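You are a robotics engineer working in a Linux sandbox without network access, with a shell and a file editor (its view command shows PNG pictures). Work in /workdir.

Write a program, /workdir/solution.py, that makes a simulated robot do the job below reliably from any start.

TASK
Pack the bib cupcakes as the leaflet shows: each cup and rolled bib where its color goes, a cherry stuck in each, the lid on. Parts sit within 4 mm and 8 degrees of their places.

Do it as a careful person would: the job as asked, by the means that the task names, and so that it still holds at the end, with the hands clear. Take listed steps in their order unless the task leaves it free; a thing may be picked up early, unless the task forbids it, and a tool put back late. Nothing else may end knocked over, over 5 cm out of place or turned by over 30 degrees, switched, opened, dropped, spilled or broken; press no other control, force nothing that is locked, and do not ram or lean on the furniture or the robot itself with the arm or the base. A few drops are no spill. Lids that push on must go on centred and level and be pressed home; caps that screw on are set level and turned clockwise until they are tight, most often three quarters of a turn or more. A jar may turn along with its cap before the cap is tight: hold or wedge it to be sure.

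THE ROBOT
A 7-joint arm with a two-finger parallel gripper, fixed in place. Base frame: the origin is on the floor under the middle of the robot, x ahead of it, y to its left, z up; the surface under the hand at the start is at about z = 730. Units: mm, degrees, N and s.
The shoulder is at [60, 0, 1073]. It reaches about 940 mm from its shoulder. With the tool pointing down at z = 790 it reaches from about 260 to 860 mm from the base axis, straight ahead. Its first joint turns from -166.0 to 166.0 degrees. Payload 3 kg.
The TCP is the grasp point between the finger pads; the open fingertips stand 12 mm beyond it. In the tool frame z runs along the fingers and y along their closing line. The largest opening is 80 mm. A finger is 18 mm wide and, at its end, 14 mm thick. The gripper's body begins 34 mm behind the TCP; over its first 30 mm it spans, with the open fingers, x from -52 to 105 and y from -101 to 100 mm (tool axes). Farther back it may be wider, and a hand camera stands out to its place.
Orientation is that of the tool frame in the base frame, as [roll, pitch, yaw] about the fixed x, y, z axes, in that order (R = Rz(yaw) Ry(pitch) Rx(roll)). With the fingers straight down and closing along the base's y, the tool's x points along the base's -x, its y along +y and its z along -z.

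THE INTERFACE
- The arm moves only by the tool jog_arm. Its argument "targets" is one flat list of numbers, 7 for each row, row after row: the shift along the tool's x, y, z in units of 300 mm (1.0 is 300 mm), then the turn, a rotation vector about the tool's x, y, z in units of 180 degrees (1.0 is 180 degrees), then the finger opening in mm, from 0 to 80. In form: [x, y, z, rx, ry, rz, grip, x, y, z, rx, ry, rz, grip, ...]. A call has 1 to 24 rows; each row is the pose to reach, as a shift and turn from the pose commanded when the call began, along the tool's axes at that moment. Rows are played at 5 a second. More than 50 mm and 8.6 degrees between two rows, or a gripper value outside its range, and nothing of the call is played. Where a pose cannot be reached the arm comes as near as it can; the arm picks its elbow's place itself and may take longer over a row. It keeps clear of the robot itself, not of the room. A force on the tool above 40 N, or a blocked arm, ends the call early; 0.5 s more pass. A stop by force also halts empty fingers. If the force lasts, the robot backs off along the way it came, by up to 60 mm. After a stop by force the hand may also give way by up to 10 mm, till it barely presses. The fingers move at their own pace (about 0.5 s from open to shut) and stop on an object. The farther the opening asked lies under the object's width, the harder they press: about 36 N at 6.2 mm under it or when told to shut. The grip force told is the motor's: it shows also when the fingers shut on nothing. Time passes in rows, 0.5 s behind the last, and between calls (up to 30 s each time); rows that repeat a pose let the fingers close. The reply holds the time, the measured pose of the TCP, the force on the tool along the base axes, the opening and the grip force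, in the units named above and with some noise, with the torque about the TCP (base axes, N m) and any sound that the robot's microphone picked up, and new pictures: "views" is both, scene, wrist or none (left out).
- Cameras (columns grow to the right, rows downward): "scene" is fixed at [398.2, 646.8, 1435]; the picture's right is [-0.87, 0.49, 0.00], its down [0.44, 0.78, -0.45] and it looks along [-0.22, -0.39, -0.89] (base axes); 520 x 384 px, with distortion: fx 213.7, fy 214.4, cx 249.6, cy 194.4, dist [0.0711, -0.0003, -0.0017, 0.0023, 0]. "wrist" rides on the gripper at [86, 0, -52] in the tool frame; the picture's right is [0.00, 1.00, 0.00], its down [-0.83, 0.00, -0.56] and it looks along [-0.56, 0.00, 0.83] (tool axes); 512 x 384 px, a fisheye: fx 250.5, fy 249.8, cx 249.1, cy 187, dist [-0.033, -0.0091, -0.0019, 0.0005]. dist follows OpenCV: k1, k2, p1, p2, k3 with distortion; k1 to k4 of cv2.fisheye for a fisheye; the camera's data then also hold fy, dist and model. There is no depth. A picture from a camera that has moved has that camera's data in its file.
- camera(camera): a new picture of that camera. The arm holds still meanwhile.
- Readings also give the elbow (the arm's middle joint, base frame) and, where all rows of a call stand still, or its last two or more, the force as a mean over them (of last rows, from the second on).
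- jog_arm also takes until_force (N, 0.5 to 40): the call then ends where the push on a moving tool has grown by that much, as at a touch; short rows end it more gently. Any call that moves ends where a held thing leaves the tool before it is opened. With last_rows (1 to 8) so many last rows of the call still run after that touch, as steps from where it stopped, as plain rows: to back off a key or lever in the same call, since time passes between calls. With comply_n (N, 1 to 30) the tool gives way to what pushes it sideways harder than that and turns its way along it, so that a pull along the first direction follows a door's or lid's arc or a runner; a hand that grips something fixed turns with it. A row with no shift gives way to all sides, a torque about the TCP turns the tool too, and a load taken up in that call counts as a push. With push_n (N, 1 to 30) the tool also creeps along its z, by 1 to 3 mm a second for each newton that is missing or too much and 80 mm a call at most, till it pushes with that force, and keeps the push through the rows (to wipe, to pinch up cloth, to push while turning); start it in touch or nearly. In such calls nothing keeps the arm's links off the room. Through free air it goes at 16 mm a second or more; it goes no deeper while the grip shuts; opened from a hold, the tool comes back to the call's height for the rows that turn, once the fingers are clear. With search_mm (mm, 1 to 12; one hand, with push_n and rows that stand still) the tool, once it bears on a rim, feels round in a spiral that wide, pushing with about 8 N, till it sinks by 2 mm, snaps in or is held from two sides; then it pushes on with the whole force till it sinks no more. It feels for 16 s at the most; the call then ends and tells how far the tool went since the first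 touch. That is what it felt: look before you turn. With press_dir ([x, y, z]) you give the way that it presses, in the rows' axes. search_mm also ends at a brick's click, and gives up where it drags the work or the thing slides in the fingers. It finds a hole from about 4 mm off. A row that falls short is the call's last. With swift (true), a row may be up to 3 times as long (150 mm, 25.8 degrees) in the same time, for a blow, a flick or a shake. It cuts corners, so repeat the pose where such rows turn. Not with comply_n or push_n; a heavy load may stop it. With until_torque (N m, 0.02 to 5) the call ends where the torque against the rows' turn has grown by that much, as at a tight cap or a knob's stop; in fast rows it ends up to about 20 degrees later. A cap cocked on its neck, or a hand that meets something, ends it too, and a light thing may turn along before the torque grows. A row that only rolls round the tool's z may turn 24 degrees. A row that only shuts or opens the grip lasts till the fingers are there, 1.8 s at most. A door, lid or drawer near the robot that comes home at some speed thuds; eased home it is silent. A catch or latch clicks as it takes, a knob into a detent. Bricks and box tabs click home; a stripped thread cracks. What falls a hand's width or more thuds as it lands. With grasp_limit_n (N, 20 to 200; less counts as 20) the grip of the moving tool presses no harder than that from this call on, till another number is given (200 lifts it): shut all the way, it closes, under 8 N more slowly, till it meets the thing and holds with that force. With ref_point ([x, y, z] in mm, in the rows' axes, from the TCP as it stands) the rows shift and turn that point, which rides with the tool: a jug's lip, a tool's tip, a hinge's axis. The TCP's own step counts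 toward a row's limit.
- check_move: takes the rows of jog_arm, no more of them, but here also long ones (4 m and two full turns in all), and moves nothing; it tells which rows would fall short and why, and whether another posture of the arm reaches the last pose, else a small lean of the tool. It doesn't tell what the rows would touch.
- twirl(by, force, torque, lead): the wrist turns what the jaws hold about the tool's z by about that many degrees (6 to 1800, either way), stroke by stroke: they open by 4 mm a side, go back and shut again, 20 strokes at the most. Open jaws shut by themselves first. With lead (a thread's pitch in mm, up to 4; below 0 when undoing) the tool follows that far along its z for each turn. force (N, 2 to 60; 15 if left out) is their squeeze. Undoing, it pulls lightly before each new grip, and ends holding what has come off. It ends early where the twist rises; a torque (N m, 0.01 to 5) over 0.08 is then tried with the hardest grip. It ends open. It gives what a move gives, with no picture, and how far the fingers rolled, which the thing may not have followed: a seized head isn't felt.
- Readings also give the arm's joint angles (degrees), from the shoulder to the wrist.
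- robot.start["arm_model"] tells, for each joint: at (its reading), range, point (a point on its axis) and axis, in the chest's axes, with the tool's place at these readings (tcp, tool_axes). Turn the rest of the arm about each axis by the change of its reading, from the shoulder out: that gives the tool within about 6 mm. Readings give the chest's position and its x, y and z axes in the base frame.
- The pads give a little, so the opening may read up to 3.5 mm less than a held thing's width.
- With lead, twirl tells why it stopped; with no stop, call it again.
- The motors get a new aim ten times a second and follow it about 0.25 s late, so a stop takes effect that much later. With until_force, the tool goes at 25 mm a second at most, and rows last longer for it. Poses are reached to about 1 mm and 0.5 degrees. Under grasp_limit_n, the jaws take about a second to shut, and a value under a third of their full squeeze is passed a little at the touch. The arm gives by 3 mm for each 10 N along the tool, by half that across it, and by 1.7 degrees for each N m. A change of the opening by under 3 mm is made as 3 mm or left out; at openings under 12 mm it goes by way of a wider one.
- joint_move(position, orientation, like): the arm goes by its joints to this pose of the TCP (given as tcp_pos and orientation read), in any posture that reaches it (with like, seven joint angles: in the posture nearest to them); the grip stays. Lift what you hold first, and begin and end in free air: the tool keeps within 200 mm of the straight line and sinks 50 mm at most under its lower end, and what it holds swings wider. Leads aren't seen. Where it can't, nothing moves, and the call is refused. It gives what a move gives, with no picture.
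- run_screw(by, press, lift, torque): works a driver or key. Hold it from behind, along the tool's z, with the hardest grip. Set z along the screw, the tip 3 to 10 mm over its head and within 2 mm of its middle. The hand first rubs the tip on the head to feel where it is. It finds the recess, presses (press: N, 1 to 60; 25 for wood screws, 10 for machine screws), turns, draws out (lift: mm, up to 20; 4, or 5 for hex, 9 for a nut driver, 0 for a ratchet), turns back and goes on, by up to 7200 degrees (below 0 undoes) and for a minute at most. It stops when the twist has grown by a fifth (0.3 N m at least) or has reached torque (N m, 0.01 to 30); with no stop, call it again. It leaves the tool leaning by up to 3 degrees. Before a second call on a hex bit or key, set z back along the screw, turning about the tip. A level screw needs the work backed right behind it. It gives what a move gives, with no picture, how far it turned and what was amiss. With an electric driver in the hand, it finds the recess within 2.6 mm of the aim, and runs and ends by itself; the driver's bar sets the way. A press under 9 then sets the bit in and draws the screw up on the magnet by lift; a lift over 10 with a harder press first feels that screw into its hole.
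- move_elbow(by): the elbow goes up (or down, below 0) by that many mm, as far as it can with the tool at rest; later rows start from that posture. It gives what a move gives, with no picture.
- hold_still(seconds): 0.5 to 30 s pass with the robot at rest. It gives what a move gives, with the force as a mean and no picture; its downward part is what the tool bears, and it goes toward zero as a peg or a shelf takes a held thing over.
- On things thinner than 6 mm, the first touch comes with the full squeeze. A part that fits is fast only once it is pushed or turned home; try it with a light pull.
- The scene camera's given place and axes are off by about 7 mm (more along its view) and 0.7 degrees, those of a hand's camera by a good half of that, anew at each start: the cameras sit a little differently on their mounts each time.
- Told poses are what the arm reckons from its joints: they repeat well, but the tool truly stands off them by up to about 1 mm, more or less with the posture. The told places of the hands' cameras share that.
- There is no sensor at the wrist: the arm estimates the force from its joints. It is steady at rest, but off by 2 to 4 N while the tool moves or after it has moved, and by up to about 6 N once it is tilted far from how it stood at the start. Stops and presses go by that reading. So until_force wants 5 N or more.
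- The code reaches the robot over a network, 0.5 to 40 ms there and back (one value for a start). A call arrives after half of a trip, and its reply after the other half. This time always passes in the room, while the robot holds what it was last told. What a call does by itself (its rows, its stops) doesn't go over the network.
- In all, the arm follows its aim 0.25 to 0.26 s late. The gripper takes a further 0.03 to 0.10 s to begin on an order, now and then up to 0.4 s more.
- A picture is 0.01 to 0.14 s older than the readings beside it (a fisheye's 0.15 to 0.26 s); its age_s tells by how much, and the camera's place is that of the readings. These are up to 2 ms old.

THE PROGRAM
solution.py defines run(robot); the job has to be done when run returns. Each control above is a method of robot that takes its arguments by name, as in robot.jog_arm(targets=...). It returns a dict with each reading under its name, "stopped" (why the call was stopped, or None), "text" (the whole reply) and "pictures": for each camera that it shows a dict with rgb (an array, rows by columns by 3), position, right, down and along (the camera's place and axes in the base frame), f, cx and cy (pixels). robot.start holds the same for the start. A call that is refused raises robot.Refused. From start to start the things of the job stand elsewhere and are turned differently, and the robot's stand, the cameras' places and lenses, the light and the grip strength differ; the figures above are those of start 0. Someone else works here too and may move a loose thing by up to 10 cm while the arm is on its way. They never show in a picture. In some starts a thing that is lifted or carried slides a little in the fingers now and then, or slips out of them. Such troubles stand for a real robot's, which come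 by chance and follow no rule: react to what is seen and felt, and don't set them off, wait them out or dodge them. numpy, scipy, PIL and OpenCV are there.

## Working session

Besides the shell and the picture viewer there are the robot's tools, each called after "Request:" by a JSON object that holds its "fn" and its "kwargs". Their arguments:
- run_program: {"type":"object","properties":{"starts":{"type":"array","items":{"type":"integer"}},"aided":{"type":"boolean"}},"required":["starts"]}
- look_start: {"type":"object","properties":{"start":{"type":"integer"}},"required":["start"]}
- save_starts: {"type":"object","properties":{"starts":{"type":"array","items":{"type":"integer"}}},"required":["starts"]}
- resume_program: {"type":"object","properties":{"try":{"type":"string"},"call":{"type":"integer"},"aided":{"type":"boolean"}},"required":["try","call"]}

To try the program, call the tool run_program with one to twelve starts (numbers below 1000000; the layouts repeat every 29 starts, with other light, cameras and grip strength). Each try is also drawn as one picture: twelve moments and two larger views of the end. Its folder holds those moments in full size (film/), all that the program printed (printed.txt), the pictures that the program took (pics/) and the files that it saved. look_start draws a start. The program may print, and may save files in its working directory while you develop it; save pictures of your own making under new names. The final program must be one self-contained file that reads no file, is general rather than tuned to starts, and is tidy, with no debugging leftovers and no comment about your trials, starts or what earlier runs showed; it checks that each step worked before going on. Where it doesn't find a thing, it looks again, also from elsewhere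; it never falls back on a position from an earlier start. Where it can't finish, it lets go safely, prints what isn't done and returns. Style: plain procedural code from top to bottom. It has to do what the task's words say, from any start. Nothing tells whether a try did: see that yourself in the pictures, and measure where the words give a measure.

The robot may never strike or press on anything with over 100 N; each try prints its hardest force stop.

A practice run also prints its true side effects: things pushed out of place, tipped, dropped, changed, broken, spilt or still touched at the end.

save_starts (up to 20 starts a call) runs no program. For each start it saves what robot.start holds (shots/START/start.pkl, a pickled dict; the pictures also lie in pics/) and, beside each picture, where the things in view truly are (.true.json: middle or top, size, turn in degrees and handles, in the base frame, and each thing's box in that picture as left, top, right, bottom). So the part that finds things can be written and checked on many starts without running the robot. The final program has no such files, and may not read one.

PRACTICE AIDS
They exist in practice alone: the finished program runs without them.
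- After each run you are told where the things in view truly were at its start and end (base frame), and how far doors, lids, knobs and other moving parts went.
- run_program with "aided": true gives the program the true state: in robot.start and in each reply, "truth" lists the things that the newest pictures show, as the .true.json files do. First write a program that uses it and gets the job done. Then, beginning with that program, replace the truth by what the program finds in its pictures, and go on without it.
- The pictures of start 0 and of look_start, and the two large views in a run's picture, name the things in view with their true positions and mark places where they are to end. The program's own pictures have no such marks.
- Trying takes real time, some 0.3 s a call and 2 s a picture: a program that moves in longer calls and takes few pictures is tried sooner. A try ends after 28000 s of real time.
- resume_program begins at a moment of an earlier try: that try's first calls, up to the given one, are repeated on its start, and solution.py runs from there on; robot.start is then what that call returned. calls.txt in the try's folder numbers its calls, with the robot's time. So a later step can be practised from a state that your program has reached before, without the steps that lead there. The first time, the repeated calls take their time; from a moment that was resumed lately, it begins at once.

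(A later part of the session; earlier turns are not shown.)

```bash
cd /workdir; ls; ls runs | tail -20; wc -l src/*.py; cat src/a_head.py src/b_move.py
```

```text
dev
pics
runs
shots
solution.py
src
start0
026_start121
026_start137
026_start150
026_start166
027_start137
028_start137
029_start174
029_start175
029_start177
029_start178
029_start181
029_start183
030_start177
031_start177
032_start176
032_start180
032_start182
032_start184
032_start203
032_start206
  152 src/a_head.py
  248 src/b_move.py
  371 src/c_see.py
  418 src/d_find.py
  529 src/e_job.py
 1718 total
"""Pack the bib cupcakes: insert, four cups, four rolled bibs, four cherries, lid.

Units are mm, degrees and N. A tool pose is [x, y, z, heading, tilt, roll]. A thing is a dict with its
kind, its colour, its place p and its axes R. The place is the middle of its foot (of the ball, for a cherry).
"""
import collections
import functools
import itertools
import time

import cv2
import numpy as np
from scipy.spatial.transform import Rotation

# The leaflet's plan, seen from the heart on the box: place in the box (x right, y back), cup, bib.
PLAN = [((-40.5, -40.5), "brown", "green"), ((40.5, -40.5), "white", "blue"),
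        ((-40.5, 40.5), "white", "pink"), ((40.5, 40.5), "brown", "yellow")]
TASKS = [("insert", None, (0, 0))] + [("cup", cup, place) for place, cup, _ in PLAN] \
    + [("bib", bib, place) for place, _, bib in PLAN] + [("cherry", "red", place) for place, _, _ in PLAN] \
    + [("lid", None, (0, 0))]

TABLE = 730.0
TRAY_FLOOR = TABLE + 5
BOX_FLOOR = 4.0         # heights above the foot of the box
BOX_SHOULDER = 22.0
BOX_TOP = 36.0
PLATE = 20.0            # top of the insert's plate above its foot
BALL = 8.8              # radius of a cherry
STICK = 34.3            # from the middle of the ball to the tip of the stick
TIPS = 12.3             # from the TCP to the ends of the fingers
HOLDERS = [(x, 135.5) for x in (-87, -29, 29, 87)]      # the cherries' blocks on the tray
ROUND = ("cup", "bib", "cherry")
MIDDLE = {"insert": 24, "lid": 48, "cup": 19, "bib": 28, "cherry": 0}       # above the thing's place

UP = np.array([0.0, 0.0, 1.0])
FLIP = np.diag([-1.0, 1.0, -1.0])

S = {}                  # what the program knows at the moment


class Trouble(Exception):
    """A step did not work out."""


# ---------------------------------------------------------------- geometry

def turn(vector):
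    return Rotation.from_rotvec(vector, degrees=True).as_matrix()


def rz(angle):
    c, s = np.cos(np.radians(angle)), np.sin(np.radians(angle))
    return np.array([[c, -s, 0], [s, c, 0], [0, 0, 1]])


def way(angle):
    return rz(angle)[:, 0]


def bearing(v):
    return np.degrees(np.arctan2(v[1], v[0]))


def wrap(angle, period=360):
    return (angle + period / 2) % period - period / 2


def size(v):
    return np.linalg.norm(v, axis=-1)


def unit(v):
    return v / (size(v)[..., None] + 1e-12)


def between(a, b):
    return np.degrees(np.arccos(np.clip(unit(a) @ unit(b), -1, 1)))


def align(a, b):
    """The shortest turn that takes direction a to direction b."""
    axis = np.cross(a, b)
    return turn(between(a, b) * (unit(axis) if size(axis) > 1e-9 else way(bearing(a) + 90)))


def grid(*values):
    return np.array(list(itertools.product(*values)), float)


def make(kind, p, R=np.eye(3), colour=None):
    return {"kind": kind, "colour": colour, "p": np.array(p, float), "R": np.array(R, float)}


def world(thing, points):
    return np.asarray(points, float) @ thing["R"].T + thing["p"]


def local(thing, points):
    return (np.asarray(points, float) - thing["p"]) @ thing["R"]


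def middle_of(thing):
    return world(thing, UP * MIDDLE.get(thing["kind"], 0))


def lean(thing):
    return between(thing["R"][:, 2], UP)


def yaw(thing):
    return bearing(thing["R"][:, 0])


def name(thing):
    return " ".join(filter(None, [thing["colour"] if thing["kind"] in ("cup", "bib") else None, thing["kind"]]))


def axes(pose):
    """The tool's axes. The camera trails the heading; a positive tilt points the fingers along it."""
    return rz(pose[3]) @ turn([pose[5], -pose[4], 0]) @ FLIP


def pose_of(p, R, near=None):
    """The pose of a tool frame, with the heading wound to where the last joint has room."""
    near = bearing(p) + 45 if near is None else near
    q = Rotation.from_matrix(R @ FLIP).as_quat()
    heading = near + wrap(2 * np.degrees(np.arctan2(q[2], q[3])) - near)
    swing = Rotation.from_matrix(rz(-heading) @ R @ FLIP).as_rotvec(degrees=True)
    return np.r_[p, heading, -swing[1], swing[0]]


def aimed(p, heading, tilt=0.0, roll=0.0):
    return pose_of(p, axes([0, 0, 0, heading, tilt, roll]))


def shifted(pose, by):
    return pose + np.r_[by, 0, 0, 0]


def tool_at(pose):
    return make("tool", pose[:3], axes(pose))


def inside(frame, thing):
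    """A copy of a thing in the frame of another."""
    return dict(thing, p=local(frame, thing["p"]), R=frame["R"].T @ thing["R"])


def outside(frame, thing):
    """A copy in the base frame of a thing that is given in the frame of another."""
    return dict(thing, p=world(frame, thing["p"]), R=frame["R"] @ thing["R"])


# ---------------------------------------------------------------- the arm and the room it needs

# Least room to the joints' limits, least bend of the elbow and of the wrist: from easy postures to tight ones.
EASE = [(5, 34, 14), (4, 31, 4), (3, 28, -20)]


def arm(joints):
    """Place, axes and Jacobian of the tool at these joint angles."""
    model = S["arm"]
    R, shift, lines, points = np.eye(3), np.zeros(3), [], []
    for axis, cross, point, angle in zip(model["axis"], model["cross"], model["point"],
                                         np.radians(joints - model["at"])):
        lines.append(R @ axis)
        points.append(R @ point + shift)
        r = np.eye(3) + np.sin(angle) * cross + (1 - np.cos(angle)) * cross @ cross
        shift, R = shift + R @ (point - r @ point), R @ r
    p, lines = R @ model["tcp"] + shift, np.array(lines)
    return p, R @ model["tool"], np.vstack([np.cross(lines, p - np.array(points)).T, 200 * lines.T])


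def posture(joints):
    low, high = S["arm"]["range"].T
    return np.array([np.minimum(joints - low, high - joints).min(), joints[3], joints[5]])


def follow(joints, poses, ease):
    """The joint angles after following the poses; None if the arm gets tighter on the way than ease allows."""
    least = np.minimum(ease, posture(joints) - 3)
    for pose in poses:
        goal = axes(pose)
        for _ in range(6):
            p, R, J = arm(joints)
            miss = np.r_[pose[:3] - p, 200 * Rotation.from_matrix(goal @ R.T).as_rotvec()]
            if size(miss) < 1:
                break
            joints = joints + np.degrees(J.T @ np.linalg.solve(J @ J.T + 25 * np.eye(6), miss))
        if size(miss) >= 1 or (posture(joints) < least).any():
            return None
    return joints if (posture(joints) >= ease).all() else None


@functools.lru_cache
def hand_points(opening):
    """Points on the hand in the tool frame, a margin round each, and which of them are on the fingers."""
    body = [grid([-20, 0, 20], range(-100, 101, 10), [-34]), grid([-30, 30], range(-100, 101, 25), [-64, -100]),
            grid([-52, -36], [-21, 0, 21], [-37, -75])]
    body += [grid([x], [-18, 0, 18], [z]) for x, z in ((100, -42), (110, -56), (115, -72), (86, -48), (72, -55), (45, -62))]
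    fingers = []
    for z, inner, outer in (TIPS, 0, 14.2), (8, 0, 14.2), (3, 0, 14.2), (-6, 0, 15), (-20, 4, 26), (-30, 8, 34):
        y = opening / 2 + np.linspace(inner, outer, 4)
        fingers.append(grid([-9, -3, 3, 9], np.r_[y, -y], [z]))
    body, fingers = np.vstack(body), np.vstack(fingers)
    margin = np.r_[np.zeros(len(fingers)), np.full(len(body), 3), 60, 65, 80]
    return np.vstack([fingers, body, grid([0], [0], [-120, -170, -220])]), margin, margin == 0


def frame_of(half_x, half_y, thick, height):
    return [((s * (half_x - thick / 2), 0, height / 2), (thick / 2, half_y, height / 2)) for s in (-1, 1)] + \
           [((0, s * (half_y - thick / 2), height / 2), (half_x, thick / 2, height / 2)) for s in (-1, 1)]


# The solids of each kind: middle and half sizes of a block, or middle, radius and half height of a cylinder.
SOLIDS = {
    "box": frame_of(84.5, 84.5, 6.1, BOX_SHOULDER) + frame_of(81, 81, 2.6, BOX_TOP),
    "insert": [((0, 0, 10), (77.2, 77.2, 10)), ((0, 0, 34), (12, 1, 14))],
    "lid": [((0, 0, 39), (84.5, 84.5, 39)), ((0, 0, 87), (8, 8, 9)), ((0, 0, 82), (33, 7, 4)),
            ((0, 0, 82), (7, 33, 4))],
    "cup": [((0, 0, 28.5), (27.5, 9.5)), ((0, 0, 9.5), (24.5, 9.5))],
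    "bib": [((0, 0, 23), (24, 23)), ((0, 0, 48.5), (20, 3)), ((0, 0, 53), (13, 1.5)), ((0, 0, 54), (6, 1.7))],
    "cherry": [((0, 0, 0), (BALL, BALL)), ((0, 0, -STICK / 2), (2, STICK / 2))],
    "tray": [((x, y, 12), (11, 11, 7)) for x, y in HOLDERS] + frame_of(130, 185, 5, 13),
    "leaflet": [((0, 155, -40), (213, 160, 43))],
}


def distance(thing, points):
    """Distance of each point from a thing; below 0 inside it."""
    points, nearest = local(thing, points), np.inf
    for middle, half in SOLIDS[thing["kind"]]:
        d = points - middle
        if len(half) == 2:
            d = np.stack([size(d[..., :2]), d[..., 2]], -1)
        d = abs(d) - half
        nearest = np.minimum(nearest, size(np.maximum(d, 0)) + np.minimum(d.max(-1), 0))
    return nearest


@functools.lru_cache
def corners(kind):
    """Points spread over the outside of a kind of thing, in its own frame."""
    points = []
    for middle, half in SOLIDS[kind]:
        if len(half) == 2:
            points += [middle + way(a) * half[0] + UP * z for a in range(0, 360, 30) for z in (-half[1], half[1])]
        else:
            points += list(middle + grid(*(np.linspace(-1, 1, 2 + int(h / 10)) for h in half[:2]), [-1, 1]) * half)
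    return np.array(points)


def shell(thing):
    return world(thing, corners(thing["kind"]))


def clearance(poses, opening, skip=None, load=None):
    """The least room, up to 30 mm, that the hand has at these poses, with a load given in the tool frame."""
    points, margin, fingers = hand_points(opening)
    if load is not None:
        extra = shell(load)
        points, margin, fingers = np.vstack([points, extra]), np.pad(margin, (0, len(extra))), np.pad(fingers, (0, len(extra)))
    points = np.vstack([points @ axes(pose).T + pose[:3] for pose in poses])
    margin, fingers = np.tile(margin, len(poses)), np.tile(fingers, len(poses))
    room = min(30, (points[:, 2] - margin - TRAY_FLOOR)[~fingers].min())
    for thing in S["things"]:
        low, high = shell(thing).min(0), shell(thing).max(0)
        near = (abs(points - (low + high) / 2) - (high - low) / 2).max(1) < room + margin + 1
        if thing is not skip and near.any():
            room = min(room, (distance(thing, points[near]) - margin[near]).min())
    return room


def steps(start, stops, length=45.0):
    """Rows of poses from the start through the stops."""
    rows = []
    for stop in stops:
        d = stop - start
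        count = int(np.ceil(max(size(d[:3]) / length, (abs(d[3]) + size(d[4:])) / 8, 1e-3)))
        rows += [start + d * (i + 1) / count for i in range(count)]
        start = stop
    return rows


def route(start, joints, goal, opening, load, ease, then=()):
    """Stops of a free way to the goal, and the joint angles at the end of the poses that follow it; or None."""
    need = min(12, clearance([start], opening, load=load) - 1, clearance([goal], opening, load=load) - 1)
    for rise in 0, 40, 110:
        top = max(start[2], goal[2]) + rise
        up, over = (np.r_[pose[:2], top, pose[3:]] for pose in (start, goal))
        middle = (up + over) / 2 * [1, 1, 1, 1, 0, 0]
        reach = np.clip(min(size(up[:2]), size(over[:2])), 480, 620)
        near = [np.r_[unit(pose[:2]) * reach, pose[2:4], 0, 0] for pose in (up, over)]
        for stops in [up, over, goal], [up, middle, over, goal], [up, *near, over, goal]:
            end = follow(joints, steps(start, stops + list(then)), ease)
            if end is not None and clearance(steps(start, stops, 20), opening, load=load) >= need:
                return stops, end
    return None


def from_easy(poses, ease):
    """The joint angles after following the poses from an easy posture; None if they are out of reach."""
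    home = aimed(way(bearing(poses[0])) * 560 + UP * 950, poses[0][3])
    joints = np.array([bearing(home), 5, 0, 125, 0, 45, bearing(home) - home[3]], float)
    return follow(joints, steps(home, poses, 90), ease)


def within_reach(poses, ease):
    return from_easy(poses, ease) is not None


# ---------------------------------------------------------------- moving

def note(reply):
    """Take over the readings of a reply."""
    R = Rotation.from_euler("xyz", reply["orientation"], degrees=True).as_matrix()
    S["joints"] = np.array(reply["joint angles"], float)
    near = S["pose"][3] if "pose" in S else S["joints"][0] + S["joints"][2] - S["joints"][6]
    S["pose"] = pose_of(np.array(reply["tcp_pos"], float), R, near)
    S["width"], S["squeeze"] = reply["gripper_width"], reply["grasp_force"]
    return reply


def play(stops, length=45.0, **options):
    """Move through the stops. Returns why the arm stopped early, or None."""
    rows = steps(S["pose"], stops, length)
    while rows:
        part, rows = rows[:23], rows[23:]
        p, R, targets = S["pose"][:3], axes(S["pose"]), []
        for pose in part + part[-1:]:
            twist = Rotation.from_matrix(R.T @ axes(pose)).as_rotvec() / np.pi
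            targets += [*(R.T @ (pose[:3] - p) / 300), *twist, S["opening"]]
        reply = S["robot"].jog_arm(targets=[float(t) for t in targets], **options)
        S["pose"] = part[-1] if not reply["stopped"] else min(part, key=lambda r: size(r[:3] - reply["tcp_pos"]))
        if note(reply)["stopped"]:
            return reply["stopped"]
    return None


def set_grip(opening, **options):
    S["opening"] = float(opening)
    note(S["robot"].jog_arm(targets=[0, 0, 0, 0, 0, 0, S["opening"]] * 3, **options))


def move(stops):
    """Move through free air."""
    why = play(stops, 45 if S["load"] is None else 30)
    if why:
        raise Trouble("the arm stopped: %s" % why)


def feel_to(goal, short=2.5):
    """Move slowly to a pose until something is in the way. Returns whether the hand came within a distance of it.

    The felt force wavers, so a stop counts only if a second go gets no farther.
    """
    left, last = size(goal[:3] - S["pose"][:3]), np.inf
    while left > short and last - left > 2.5:
        play([goal], max(2, left / 21), until_force=6)
        left, last = size(goal[:3] - S["pose"][:3]), left
    return left <= short


def square_up():
    """High over the table, bring the arm back into its plane, from which it drifts as the hand turns."""
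    pose = S["pose"]
    if abs(S["joints"][2]) > 15 and S["load"] is None and pose[2] > TABLE + 190:
        joints = from_easy([pose], EASE[1])
        if joints is not None:
            orientation = Rotation.from_matrix(axes(pose)).as_euler("xyz", degrees=True)
            note(S["robot"].joint_move(position=pose[:3].tolist(), orientation=orientation.tolist(), like=joints.tolist()))


def over_work(p):
    """Whether a place is over or near the part of the table that the job takes up. Farther out there may be a wall."""
    return S["area"] is None or cv2.pointPolygonTest(S["area"], (float(p[0]), float(p[1])), True) > -110


def travel(goals, then=()):
    """Go to the first of the goals to which there is a free way, and from which the given poses can follow."""
    span = S["opening"] if S["load"] is None else S["width"]
    for ease in EASE:
        for goal in goals:
            if over_work(goal) and clearance([goal], span, load=S["load"]) > 2 and within_reach([goal, *then], ease):
                found = route(S["pose"], S["joints"], goal, span, S["load"], ease, then)
                if found:
                    move(found[0])
                    return True
    return False


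def begin(robot):
    model, chest = robot.start["arm_model"], np.array(robot.start["chest position"])
    S.clear()
    S.update(robot=robot, things=[], load=None, opening=80.0, lens=np.zeros(6), calibrated=False, front=False,
             lost=None, area=None, failures=collections.Counter())
    S["arm"] = {"at": np.array(model["at"]), "range": np.array(model["range"]), "axis": np.array(model["axis"]),
                "cross": [np.cross(np.eye(3), axis) for axis in model["axis"]],
                "point": model["point"] + chest, "tcp": model["tcp"] + chest, "tool": np.array(model["tool_axes"]).T}
    note(robot.start)
```

```bash
cd /workdir; cat src/e_job.py
```

```text
# ---------------------------------------------------------------- taking and setting down

# For each kind: tilts of the hand and openings to take it with, grip force, widths that show it is held, how far it
# may sit off along and about the tool's axes, opening that lets it go, how far over its seat it is looked at, how far
# it may be left to sink by itself, and the step between the turns in which it may sit.
HANDLING = {
    "insert": {"tilts": [0, -10, -20, 10], "openings": [34], "force": 30, "widths": (0.3, 4.5),
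               "play": (3, 0.5, 3, 1, 4, 1), "release": 20, "hover": 42, "drop": 0, "step": 180},
    "cup": {"tilts": [0, -8, -16, 8, 16], "openings": [20, 15], "force": 24, "widths": (0.6, 8),
            "play": (1, 0.5, 2, 1, 3, 0.5), "release": 13, "hover": 42, "drop": 2, "step": 15},
    "bib": {"tilts": [0, -8, -16, 8, 16], "openings": [68, 58], "force": 24, "widths": (38, 50),
            "play": (1, 0.3, 2, 0.5, 3, 0.01), "release": 55, "hover": 44, "drop": 7, "step": 15},
    "cherry": {"tilts": [0, -15, 15, -30, 27, 38], "openings": [34, 26, 23], "force": 20, "widths": (13, 19),
               "play": (0.7, 0.5, 1.5, 3, 3, 3), "release": 28, "hover": 38, "drop": 7, "step": 15},
    "lid": {"tilts": [0, 8, 14, 20, 25, 30, -10], "openings": [40], "force": 200, "widths": (14, 20),
            "play": (2, 0.5, 2, 1, 3, 1), "release": 34, "hover": 66, "drop": 0, "step": 90},
}
# Tilts of the hand for a thing that lies on its side: to set it upright, and only to lay it elsewhere.
RIGHTING = {"cup": [-48, -43, -53], "bib": [-41, -46, -36], "cherry": [-39, -45, -33, -51]}
SHIFTING = {"cup": [-26, -34, 24], "bib": [0, -12, 12, -24], "cherry": [0, -12, 12, -24, 24, -33]}
BACK = 62.0             # how far before a grip the hand stops to look
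LIFT = 85.0


def lying(thing):
    return lean(thing) > 45


def perched(thing):
    """Whether a round thing rests on something else than the tray or the table."""
    return thing["p"][2] > rested(thing)["p"][2] + 6


def grips(thing, tilts):
    """Poses in which the hand can take a thing, each with a cost."""
    kind, options = thing["kind"], []
    if kind == "cherry" and lying(thing):
        for tilt, angle, back, aside, rise in itertools.product(tilts, (0, -12, 12, -24, 24, -44, 44), (0, 180), (0, -4, 4),
                                                                (1.6, 3.5, 5.5) if perched(thing) else (1.6,)):
            astride = tilt > 0 if back else tilt < 0        # the fingertips then stand on both sides of the stick
            if (not astride or abs(angle) < 30) and (abs(tilt) < 35 or not (back or aside)) and (abs(tilt) < 15 or rise < 4):
                heading = bearing(thing["R"][:, 2]) + angle + back
                low = TIPS * np.cos(np.radians(tilt)) + 9 * abs(np.sin(np.radians(tilt)))
                pose = aimed(thing["p"] + UP * (low + rise - BALL) + way(heading) * aside, heading, tilt)
                options.append((abs(tilt - tilts[0]) / 8 + abs(angle) / 12 + abs(aside) / 3 + rise / 2, pose))
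        return options
    turns = [(abs(tilt) / 10, heading, tilt) for tilt in tilts for heading in range(0, 360, HANDLING[kind]["step"])]
    if kind in ROUND and lying(thing):
        thing = posed(thing, middle_of(thing), bearing(thing["R"][:, 2]), lean(thing))
        turns = [(number / 2, heading, tilt + sign * lean(thing)) for number, tilt in enumerate(tilts)
                 for heading, sign in ((0, 1), (180, -1)) if abs(tilt + sign * lean(thing)) < (60 if kind == "cup" else 100)]
    for cost, heading, tilt in turns:
        R = thing["R"] @ axes([0, 0, 0, heading, tilt, 0])
        if kind == "cup":
            for side in -1, 1:
                wall = world(thing, UP * 37.5 + side * 26 * way(heading + 90) - way(heading) * tilt / 10)
                options.append((cost, pose_of(wall, turn(-9.5 * side * thing["R"] @ way(heading)) @ R)))
        else:
            heights = {"insert": (PLATE + 19, PLATE + 27), "bib": (45, 49.5), "cherry": (2,), "lid": (99.8,)}[kind]
            options += [(cost + 4 * number, pose_of(world(thing, UP * height), R)) for number, height in enumerate(heights)]
    return options


def in_hand(thing, pose):
    """A thing in the frame of the tool; a round one is turned about its axis to face as the tool does."""
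    load = inside(tool_at(pose), thing)
    if load["kind"] in ROUND:
        load["R"] = align(-UP, load["R"][:, 2]) @ FLIP
    return load


def seat_pose(load, goal):
    R = goal["R"] @ load["R"].T
    return pose_of(goal["p"] - R @ load["p"], R)


def tightness(room):
    return 0.3 * max(0, 10 - room)


def plan_drop(load, goals, start, joints, ease, least):
    """The number of the best of the goals that the arm can bring its load to; None if there is none."""
    how, options = HANDLING[load["kind"]], []
    for number, goal in enumerate(goals):
        seat = seat_pose(load, goal)
        room = clearance([shifted(seat, UP * how["drop"])], how["release"])
        if room > least:
            options.append((tightness(room) * 3 + abs(seat[3] - start[3]) / 200, number, seat))
    for _, number, seat in sorted(options, key=lambda option: option[0]):
        hover = shifted(seat, UP * how["hover"])
        if within_reach([hover, seat], ease) and route(start, joints, hover, how["widths"][1], load, ease, [seat]):
            return number
    return None


def before(grip, back=BACK):
    return shifted(grip, -back * axes(grip)[:, 2])


def plan_grip(thing, tilts, goals, eases=EASE, least=1.0):
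    """The best grip and opening from which the thing can be brought to one of the goals; None if there is none."""
    how, options = HANDLING[thing["kind"]], []
    for cost, grip in grips(thing, tilts):
        shut = clearance([grip], np.mean(how["widths"]), skip=thing)
        for number, opening in enumerate(how["openings"]) if shut > least else []:
            room = clearance([before(grip, back) for back in (0, 4, 8, 13, 20, 30, 45, BACK)], opening, skip=thing)
            if room > least:
                options.append((cost + number + tightness(min(room, shut)) + 4 * (room < 2.5)
                                + abs(grip[3] - S["pose"][3]) / 100, grip, opening))
            if room > 7:
                break
    for ease in eases:
        for _, grip, opening in sorted(options, key=lambda option: option[0]):
            lifted = shifted(grip, UP * LIFT)
            if within_reach([before(grip), grip, lifted], ease):
                found = route(S["pose"], S["joints"], before(grip), opening, None, ease, [grip, lifted])
                forget(thing)
                works = found and (not goals or plan_drop(in_hand(thing, grip), goals, lifted, found[1], ease, 2) is not None)
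                S["things"].append(thing)
                if works:
                    return grip, opening
    return None


def check_near(thing, view):
    """Measure a thing again from close by, and make sure that its neighbours are where they were."""
    if thing["kind"] == "cherry":
        thing["p"] = search(dict(thing, R=np.eye(3)), [view], 12)[0]["p"]
    share = refit(thing, [view], 8)
    if share < 0.4 or (thing["kind"] in ROUND and share + (showing(thing, [view]) or 0) < 0.95):
        raise Trouble("the %s is not where it was" % name(thing))
    thing["in block"] = thing["kind"] == "cherry" and size(blocks() - thing["p"]).min() < 8 and not lying(thing)
    if thing["in block"] and refit(S["tray"], [view], 4) > 0.5:
        across = view["tool"]["R"][:, 1]        # gripped beside its hole, the stick would bind
        off = blocks()[size(blocks() - thing["p"]).argmin()] - thing["p"]
        thing["p"] = thing["p"] + across * np.clip(off @ across, -1.5, 1.5)
    for other in S["things"]:
        if other["kind"] in ("cup", "bib") and not other.get("packed") and size(other["p"] - thing["p"]) < 170:
            seen = showing(other, [view])
            if seen is not None and seen < 0.25:
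                raise Trouble("the %s has moved" % name(other))


def lifts_tray():
    """Draw a gripped cherry a little way out of its block, and see whether the tray comes along."""
    tray = S["tray"]
    play([shifted(S["pose"], UP * 10)], 2.5)
    return tray["share"] > 0.5 and fit(dict(tray), [look()], [1, 1, 0.01, 0.01, 0.01, 0.3], 2.5) < 0.4 * tray["share"]


def take(thing, tilts, goals):
    """Go to a thing, look at it once more, grip it and lift it."""
    how, looked = HANDLING[thing["kind"]], None
    for _ in range(5):
        found = plan_grip(thing, tilts, goals)
        if found is None:
            raise Trouble("no way to take the %s" % name(thing))
        grip, S["opening"] = found
        if looked is not None and size(before(grip)[:3] - looked[:3]) < 7 and abs(grip - looked)[3:].max() < 7:
            break
        if not travel([before(grip)], [grip]):
            raise Trouble("no way to the %s" % name(thing))
        looked = S["pose"]
        check_near(thing, look())
    else:
        raise Trouble("the %s does not stay in its place" % name(thing))
    move([before(grip)])
    if not feel_to(grip, 6 if thing["kind"] == "lid" else 2.5):
        play([before(grip)])
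        raise Trouble("the hand met something on its way to the %s" % name(thing))
    set_grip(0, grasp_limit_n=how["force"])
    if not how["widths"][0] < S["width"] < how["widths"][1]:
        set_grip(found[1])
        play([before(grip)])
        raise Trouble("the grip on the %s failed" % name(thing))
    if thing["in block"] and lifts_tray():
        play([grip], 2)
        set_grip(found[1])
        play([before(grip)])
        raise Trouble("the cherry binds in its block")
    forget(thing)
    S["load"], S["taken"], S["lost"] = in_hand(thing, S["pose"]), grip, None
    centred = [0, 1] if thing["kind"] == "cup" else [1]
    S["load"]["p"][centred] = in_hand(thing, grip)["p"][centred]
    play([shifted(S["pose"], UP * 16)], 4)
    check_grip()
    move([shifted(grip, UP * LIFT)])


def holding():
    low, high = HANDLING[S["load"]["kind"]]["widths"]
    return low < S["width"] < high and S["squeeze"] > 10


def check_grip():
    if not holding():
        raise Trouble("the %s has slipped out of the hand" % name(S["load"]))


def measure_load(jammed=False):
    """Look how the load sits in the hand. Returns the picture, for what it shows beside the load.

    One picture tells little about depth, so a round thing keeps its depth unless it has plainly slid or turned.
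    """
    check_grip()
    view, load, kind = look(), S["load"], S["load"]["kind"]
    tool, spread = view["tool"], np.array(HANDLING[kind]["play"])
    best = outside(tool, load)
    least = fit(best, [view], spread * ([0.005, 1, 1, 1, 0.005, 1] if kind in ROUND else 1), 4, tool) + 0.18
    if least < 0.5 or (kind == "cherry" and (jammed or size(local(tool, best["p"]) - load["p"]) > 1.7)):
        best, least = outside(tool, load), 0.35
    for angle, x, z in itertools.product((0, -12, 12), (0, -4, 4), (0, 5)):
        if least > (0.85 if kind == "cherry" else 0.75):
            break
        held = outside(tool, outside(make("slide", [x, 0, z], turn([0, angle, 0])), load))
        if kind == "cherry":
            fit(held, [view], spread * [1, 1, 1, 0.005, 0.005, 0.005], 6, tool)
            aim_stick(held, [view], fan(range(0, 13 + abs(angle), 2), 2) @ held["R"].T)
        share = fit(held, [view], spread, 4, tool)
        if share > least:
            best, least = held, share + 0.12
    S["load"] = in_hand(best, S["pose"])
    if kind != "lid":
        cover(view, shell(best))
    return view


def lower(seat, kind):
    """Lower the load to its seat, feeling for what is in the way. Returns whether it got there."""
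    how = HANDLING[kind]
    move([shifted(seat, UP * how["hover"])])
    for _ in range(how["drop"]):
        if min(clearance([seat], opening) for opening in (S["width"], how["release"])) < 1.2:
            seat = shifted(seat, UP)
    beyond = {"insert": 3, "lid": 3, "cup": -1.3}.get(kind, 0)
    play([shifted(seat, -UP * beyond)], max(2, how["hover"] / 21), until_force=6)
    if S["pose"][2] < seat[2] + 3:
        return True
    check_grip()
    move([shifted(S["pose"], UP * 10)])
    return False


def bring(task):
    """Carry the load over its place, look again at both and lower it until it sits."""
    kind, number, jams = task[0], None, 0
    for _ in range(8):
        check_grip()
        for ease in EASE:
            number = plan_drop(S["load"], goals_of(task), S["pose"], S["joints"], ease, 0.5) if number is None else number
        if number is None:
            raise Trouble("no way to set the %s down" % name(S["load"]))
        planned = seat_pose(S["load"], goals_of(task)[number])
        if not travel([shifted(planned, UP * HANDLING[kind]["hover"])], [planned]):
            raise Trouble("no way to carry the %s" % name(S["load"]))
        view = measure_load(jams > 0)
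        if not track_box([view], 5) and (kind != "insert" or jams):
            find_box()
            number = None
            continue
        if kind == "cup":
            follow_up(S["insert"], [view])
        seat = seat_pose(S["load"], goals_of(task)[number])
        if size(seat[:3] - planned[:3]) < 6:
            aside = way(seat[3] + (0, 0, 0, 180, 90, -90)[jams % 6]) * (jams > 1) * (2.2 if kind == "cherry" else 1.4)
            if lower(shifted(seat, aside), kind):
                return
            jams += 1
    raise Trouble("the %s does not go into its place" % name(S["load"]))


def let_go(place, task=None):
    """Open the fingers and draw the hand up. Returns the thing, which is entered at a place as packed or loose."""
    thing, S["load"] = dict(S["load"], p=place["p"], R=place["R"], packed=task), None
    S["things"].append(thing)
    if thing["kind"] not in ROUND:
        keep(thing)
    set_grip(max(HANDLING[thing["kind"]]["release"], S["width"] + 9))
    play([before(S["pose"], 14) if lying(thing) else shifted(S["pose"], UP * 16)], 4)
    move([shifted(S["pose"], UP * 35)])
    return thing


def set_down(seat):
    """Lower the load from above a pose until it rests, and let it go."""
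    feel_to(shifted(seat, -UP))
    return let_go(outside(tool_at(S["pose"]), S["load"]))


def put_back():
    """Set the load down where it was taken; if there is no way there, where it is."""
    seat = S["taken"]
    if not travel([shifted(seat, UP * up) for up in (40, 70)], [seat]):
        seat = shifted(S["pose"], UP * (TABLE - shell(outside(tool_at(S["pose"]), S["load"]))[:, 2].min()))
    S["lost"] = set_down(seat)


# ---------------------------------------------------------------- things that lie on their side

def room_at(points, skip):
    return np.min([distance(thing, points) for thing in S["things"] if thing is not skip], 0)


def lay_out(thing):
    """Lay a thing on a free part of the tray, with its foot towards the robot. Returns it as it lies there."""
    take(thing, SHIFTING[thing["kind"]], None)
    load, held = S["load"], outside(tool_at(S["pose"]), S["load"])
    spots = world(S["tray"], grid(range(-80, 81, 20), range(-140, 81, 20), [5 + BALL]))
    costs = abs(size(spots[:, :2]) - 620) - 8 * np.minimum(room_at(spots, None), 80)
    for spot, angle in itertools.product(spots[costs.argsort()[:6]], (20, 45, -5, 70)):
        place = dict(held, R=rz(bearing(spot) + angle - bearing(held["R"][:, 2])) @ held["R"])
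        place["p"] = spot - place["R"][:, 2] * MIDDLE[thing["kind"]]
        seat = seat_pose(load, rested(place))
        if clearance([seat], HANDLING[thing["kind"]]["release"]) > 2 and travel([shifted(seat, UP * 40)], [seat]):
            return set_down(seat)
    raise Trouble("no place to lay the %s down" % name(thing))


def sweep(cherry):
    """With the shut fingers, push a cherry that lies against something out into the open."""
    ball, tip, options = cherry["p"], world(cherry, -UP * STICK), []
    least = min(BALL, room_at(ball, cherry)) - 0.7
    for heading, length in itertools.product(yaw(S["tray"]) + np.arange(0, 360, 15), (16, 24, 34, 44)):
        path = np.linspace(2, length, 12)[:, None] * way(heading)
        room = room_at(ball + path, cherry)
        if room.min() > least:
            cost = length / 8 - min(room[-1], 34) + 6 * (room_at(tip + path, cherry).min() < 1)
            for angle, aside, outward in itertools.product(range(0, 360, 90), (0, -3, 3), (0, 14)):
                R = turn(outward * way(bearing(ball) - 90)) @ axes([0, 0, 0, heading + angle, 0, 0])
                half, low = (14.2 if angle % 180 else 9), 9 * abs(R[2, 0]) + 14.2 * abs(R[2, 1])
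                tips = ball - way(heading) * (BALL + half + 3 + outward / 7) + way(heading + 90) * aside + UP * (low + 1.4)
                options.append((cost + half / 3 + abs(aside) + outward / 2, pose_of(tips - TIPS * R[:, 2], R),
                                way(heading) * (length + 3)))
    for _, start, push in sorted(options, key=lambda option: option[0]):
        end, over = shifted(start, push), shifted(start, UP * 50)
        if clearance(steps(start, [end], 4), 0, skip=cherry) > 1.2 and clearance(steps(over, [start], 5), 0) > 0.5:
            S["opening"] = 0.0
            if travel([over], [start, end]):
                if feel_to(start, 1.5):
                    feel_to(end)
                play([shifted(S["pose"], UP * 12 - unit(push) * 3)], 4)
                move([shifted(S["pose"], UP * 40)])
                cherry["p"] = ball + push
                return cherry
    raise Trouble("the cherry cannot be freed")


def make_ready(thing, task):
    """Measure a thing that lies on its side, and shift it until the hand can take it so as to set it upright."""
    kind = thing["kind"]
    for attempt in range(6):
        if attempt or kind != "cherry":
            examine(thing)
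        if kind == "cherry" and lying(thing):
            measure_stick(thing)
        if not lying(thing) or plan_grip(thing, RIGHTING[kind], goals_of(task), EASE[:2 + attempt // 2], 3.0):
            return thing
        if kind == "cherry" and not perched(thing) and not plan_grip(thing, SHIFTING[kind], None, EASE, 3.0):
            thing = sweep(thing)
        else:
            thing = lay_out(thing)
    raise Trouble("no way to set the %s upright" % name(thing))


# ---------------------------------------------------------------- the steps of the leaflet

def packed():
    return {thing["packed"]: thing for thing in S["things"] if thing.get("packed")}


def open_tasks():
    return [task for task in TASKS if task not in packed()]


def under(task):
    """The packed thing that takes a cup, bib or cherry."""
    kind = {"cup": "insert", "bib": "cup", "cherry": "bib"}[task[0]]
    return next(thing for done, thing in packed().items() if done[0] == kind and done[2] in (task[2], (0, 0)))


def goals_of(task):
    """The place of a thing in the box, in each of the turns in which it may sit there."""
    kind, box = task[0], S["box"]
    if kind == "cherry":
        p = world(under(task), UP * 55.5) + UP * 11.2
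    elif kind in ROUND:
        holes = world(S["insert"], grid([-40.5, 40.5], [-40.5, 40.5], [0]))
        p = holes[size(holes - world(box, [*task[2], 0])).argmin()]
        p[2] = TABLE + BOX_FLOOR + (3 if kind == "bib" else 0)
    else:
        p = world(box, UP * (BOX_FLOOR if kind == "insert" else BOX_SHOULDER))
    return [make("goal", p, rz(yaw(box) + angle)) for angle in range(0, 360, HANDLING[kind]["step"])]


def sits(thing, task):
    """Whether a thing is in its place."""
    goal = dict(thing, **{key: goals_of(task)[0][key] for key in "pR"})
    askew = 0 if thing["kind"] in ROUND else abs(wrap(yaw(thing) - yaw(goal), HANDLING[thing["kind"]]["step"]))
    return size(middle_of(thing) - middle_of(goal)) < 3.8 and max(lean(thing), askew) < 7.5


def inspect():
    """A picture of the box from above, which is measured again in it."""
    S["opening"] = 80.0
    box = S["box"]
    nearest = np.clip(S["pose"][3] - bearing(box["p"]), -30, 110)
    views = visit(overlook(box["p"] + UP * 60, 95, 0, [nearest, 45, 0]))
    if not track_box(views) and not S["lid"].get("packed"):
        find_box()
        views = visit(overlook(box["p"] + UP * 60, 95, 0))
    return views


def confirm(thing):
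    """Make sure that a thing that was set down sits in its place; if not, it counts as loose again."""
    task = thing["packed"]
    if thing["kind"] != "cherry" and refit(thing, inspect(), 4) > 0.35 and sits(thing, task):
        return
    thing["packed"], S["lost"] = None, thing
    if thing["kind"] in ROUND:
        track_box(examine(thing))
    else:
        thing = find_flat(thing["kind"])
    if not sits(thing, task):
        raise Trouble("the %s is not in its place" % name(thing))
    thing["packed"], S["lost"] = task, None


def choose(task):
    """Find the thing that is to be packed next; after failures, another one."""
    kind, sort = task[0], task[:2]
    if kind not in ROUND:
        views = inspect()
        for thing in packed().values():
            seen = showing(thing, views) if thing["kind"] == "cherry" else None
            if seen is not None and seen < 0.4:
                confirm(thing)
        return S[kind] if S["lost"] is None else find_flat(kind)
    found = read_tray(sort)
    number = S["failures"][task] // 3 % (len(found) + 1)
    if number == len(found) or (S["lost"] is not None and len(found) < missing(sort)):
        return find_fallen(sort, (S["lost"] or S["tray"])["p"])
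    if kind == "cherry":
        return sorted(found, key=lambda thing: (lying(thing), -room_at(thing["p"], thing)))[number]
    return sorted(found, key=lambda thing: (not lying(thing), abs(size(thing["p"][:2]) - 620)))[number]


def pack(task):
    """One step of the leaflet: take a thing, set it in its place and check it."""
    kind = task[0]
    if S["load"] is None:
        thing = choose(task)
        if sits(thing, task):
            thing["packed"], S["lost"] = task, None
            return
        if kind in ROUND and lying(thing):
            thing = make_ready(thing, task)
        take(thing, RIGHTING[kind] if kind in ROUND and lying(thing) else HANDLING[kind]["tilts"], goals_of(task))
        if kind == "cherry":
            measure_load()
    bring(task)
    if kind == "lid":
        play([shifted(S["pose"], -UP * 6)], 1, until_force=12)
    held = outside(tool_at(S["pose"]), S["load"])
    confirm(let_go(min(goals_of(task), key=lambda goal: abs(wrap(yaw(goal) - yaw(held)))), task))


def recover(task, failures):
    """After a step that failed: see whether the load is still held, get the hand clear and look round again."""
    if S["load"] is not None:
        set_grip(0)
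        if not holding():
            S["lost"], S["load"] = outside(tool_at(S["pose"]), S["load"]), None
            if task[0] not in ROUND:
                keep(make(task[0], np.r_[middle_of(S["lost"])[:2], TABLE + 20], rz(yaw(S["lost"]))))
    elif task[0] not in ROUND and S["front"]:
        S["lost"] = S[task[0]]
    if S["pose"][2] < TABLE + 150:
        play([shifted(S["pose"], UP * (TABLE + 150 - S["pose"][2]))], 20)
    if S["load"] is not None and failures % 2 == 0:
        put_back()
    if S["load"] is None and task[0] in ROUND and failures % 2 == 0:
        follow_up(under(task), inspect())
    if S["load"] is None and S["front"] and failures % 3 == 0:
        find_box()
        find_flat("lid")


def attempt(step, *details):
    """Carry out a step. Returns whether it worked."""
    try:
        step(*details)
        return True
    except (Trouble, S["robot"].Refused) as trouble:
        print("Trouble: %s." % trouble)
        return False


def work_on(task):
    if not S["calibrated"]:
        calibrate(survey())
    if not S["front"]:
        find_front()
    pack(task)


def withdraw():
    if S["load"] is not None:
        put_back()
    S["opening"] = 80.0
    angle = bearing(S["pose"])
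    if not travel([aimed(way(angle) * reach + UP * (TABLE + 260), angle + 30) for reach in (560, 480, 640)]):
        move([shifted(S["pose"], UP * 60)])


def run(robot):
    begin(robot)
    while open_tasks() and S["failures"][open_tasks()[0]] < 12:
        task = open_tasks()[0]
        if not attempt(work_on, task):
            S["failures"][task] += 1
            attempt(recover, task, S["failures"][task])
    attempt(withdraw)
    for kind, colour, place in open_tasks():
        print("Not done: the %s at %s in the box." % (name({"kind": kind, "colour": colour}), place))
    if not open_tasks():
        print("The box is packed.")
```

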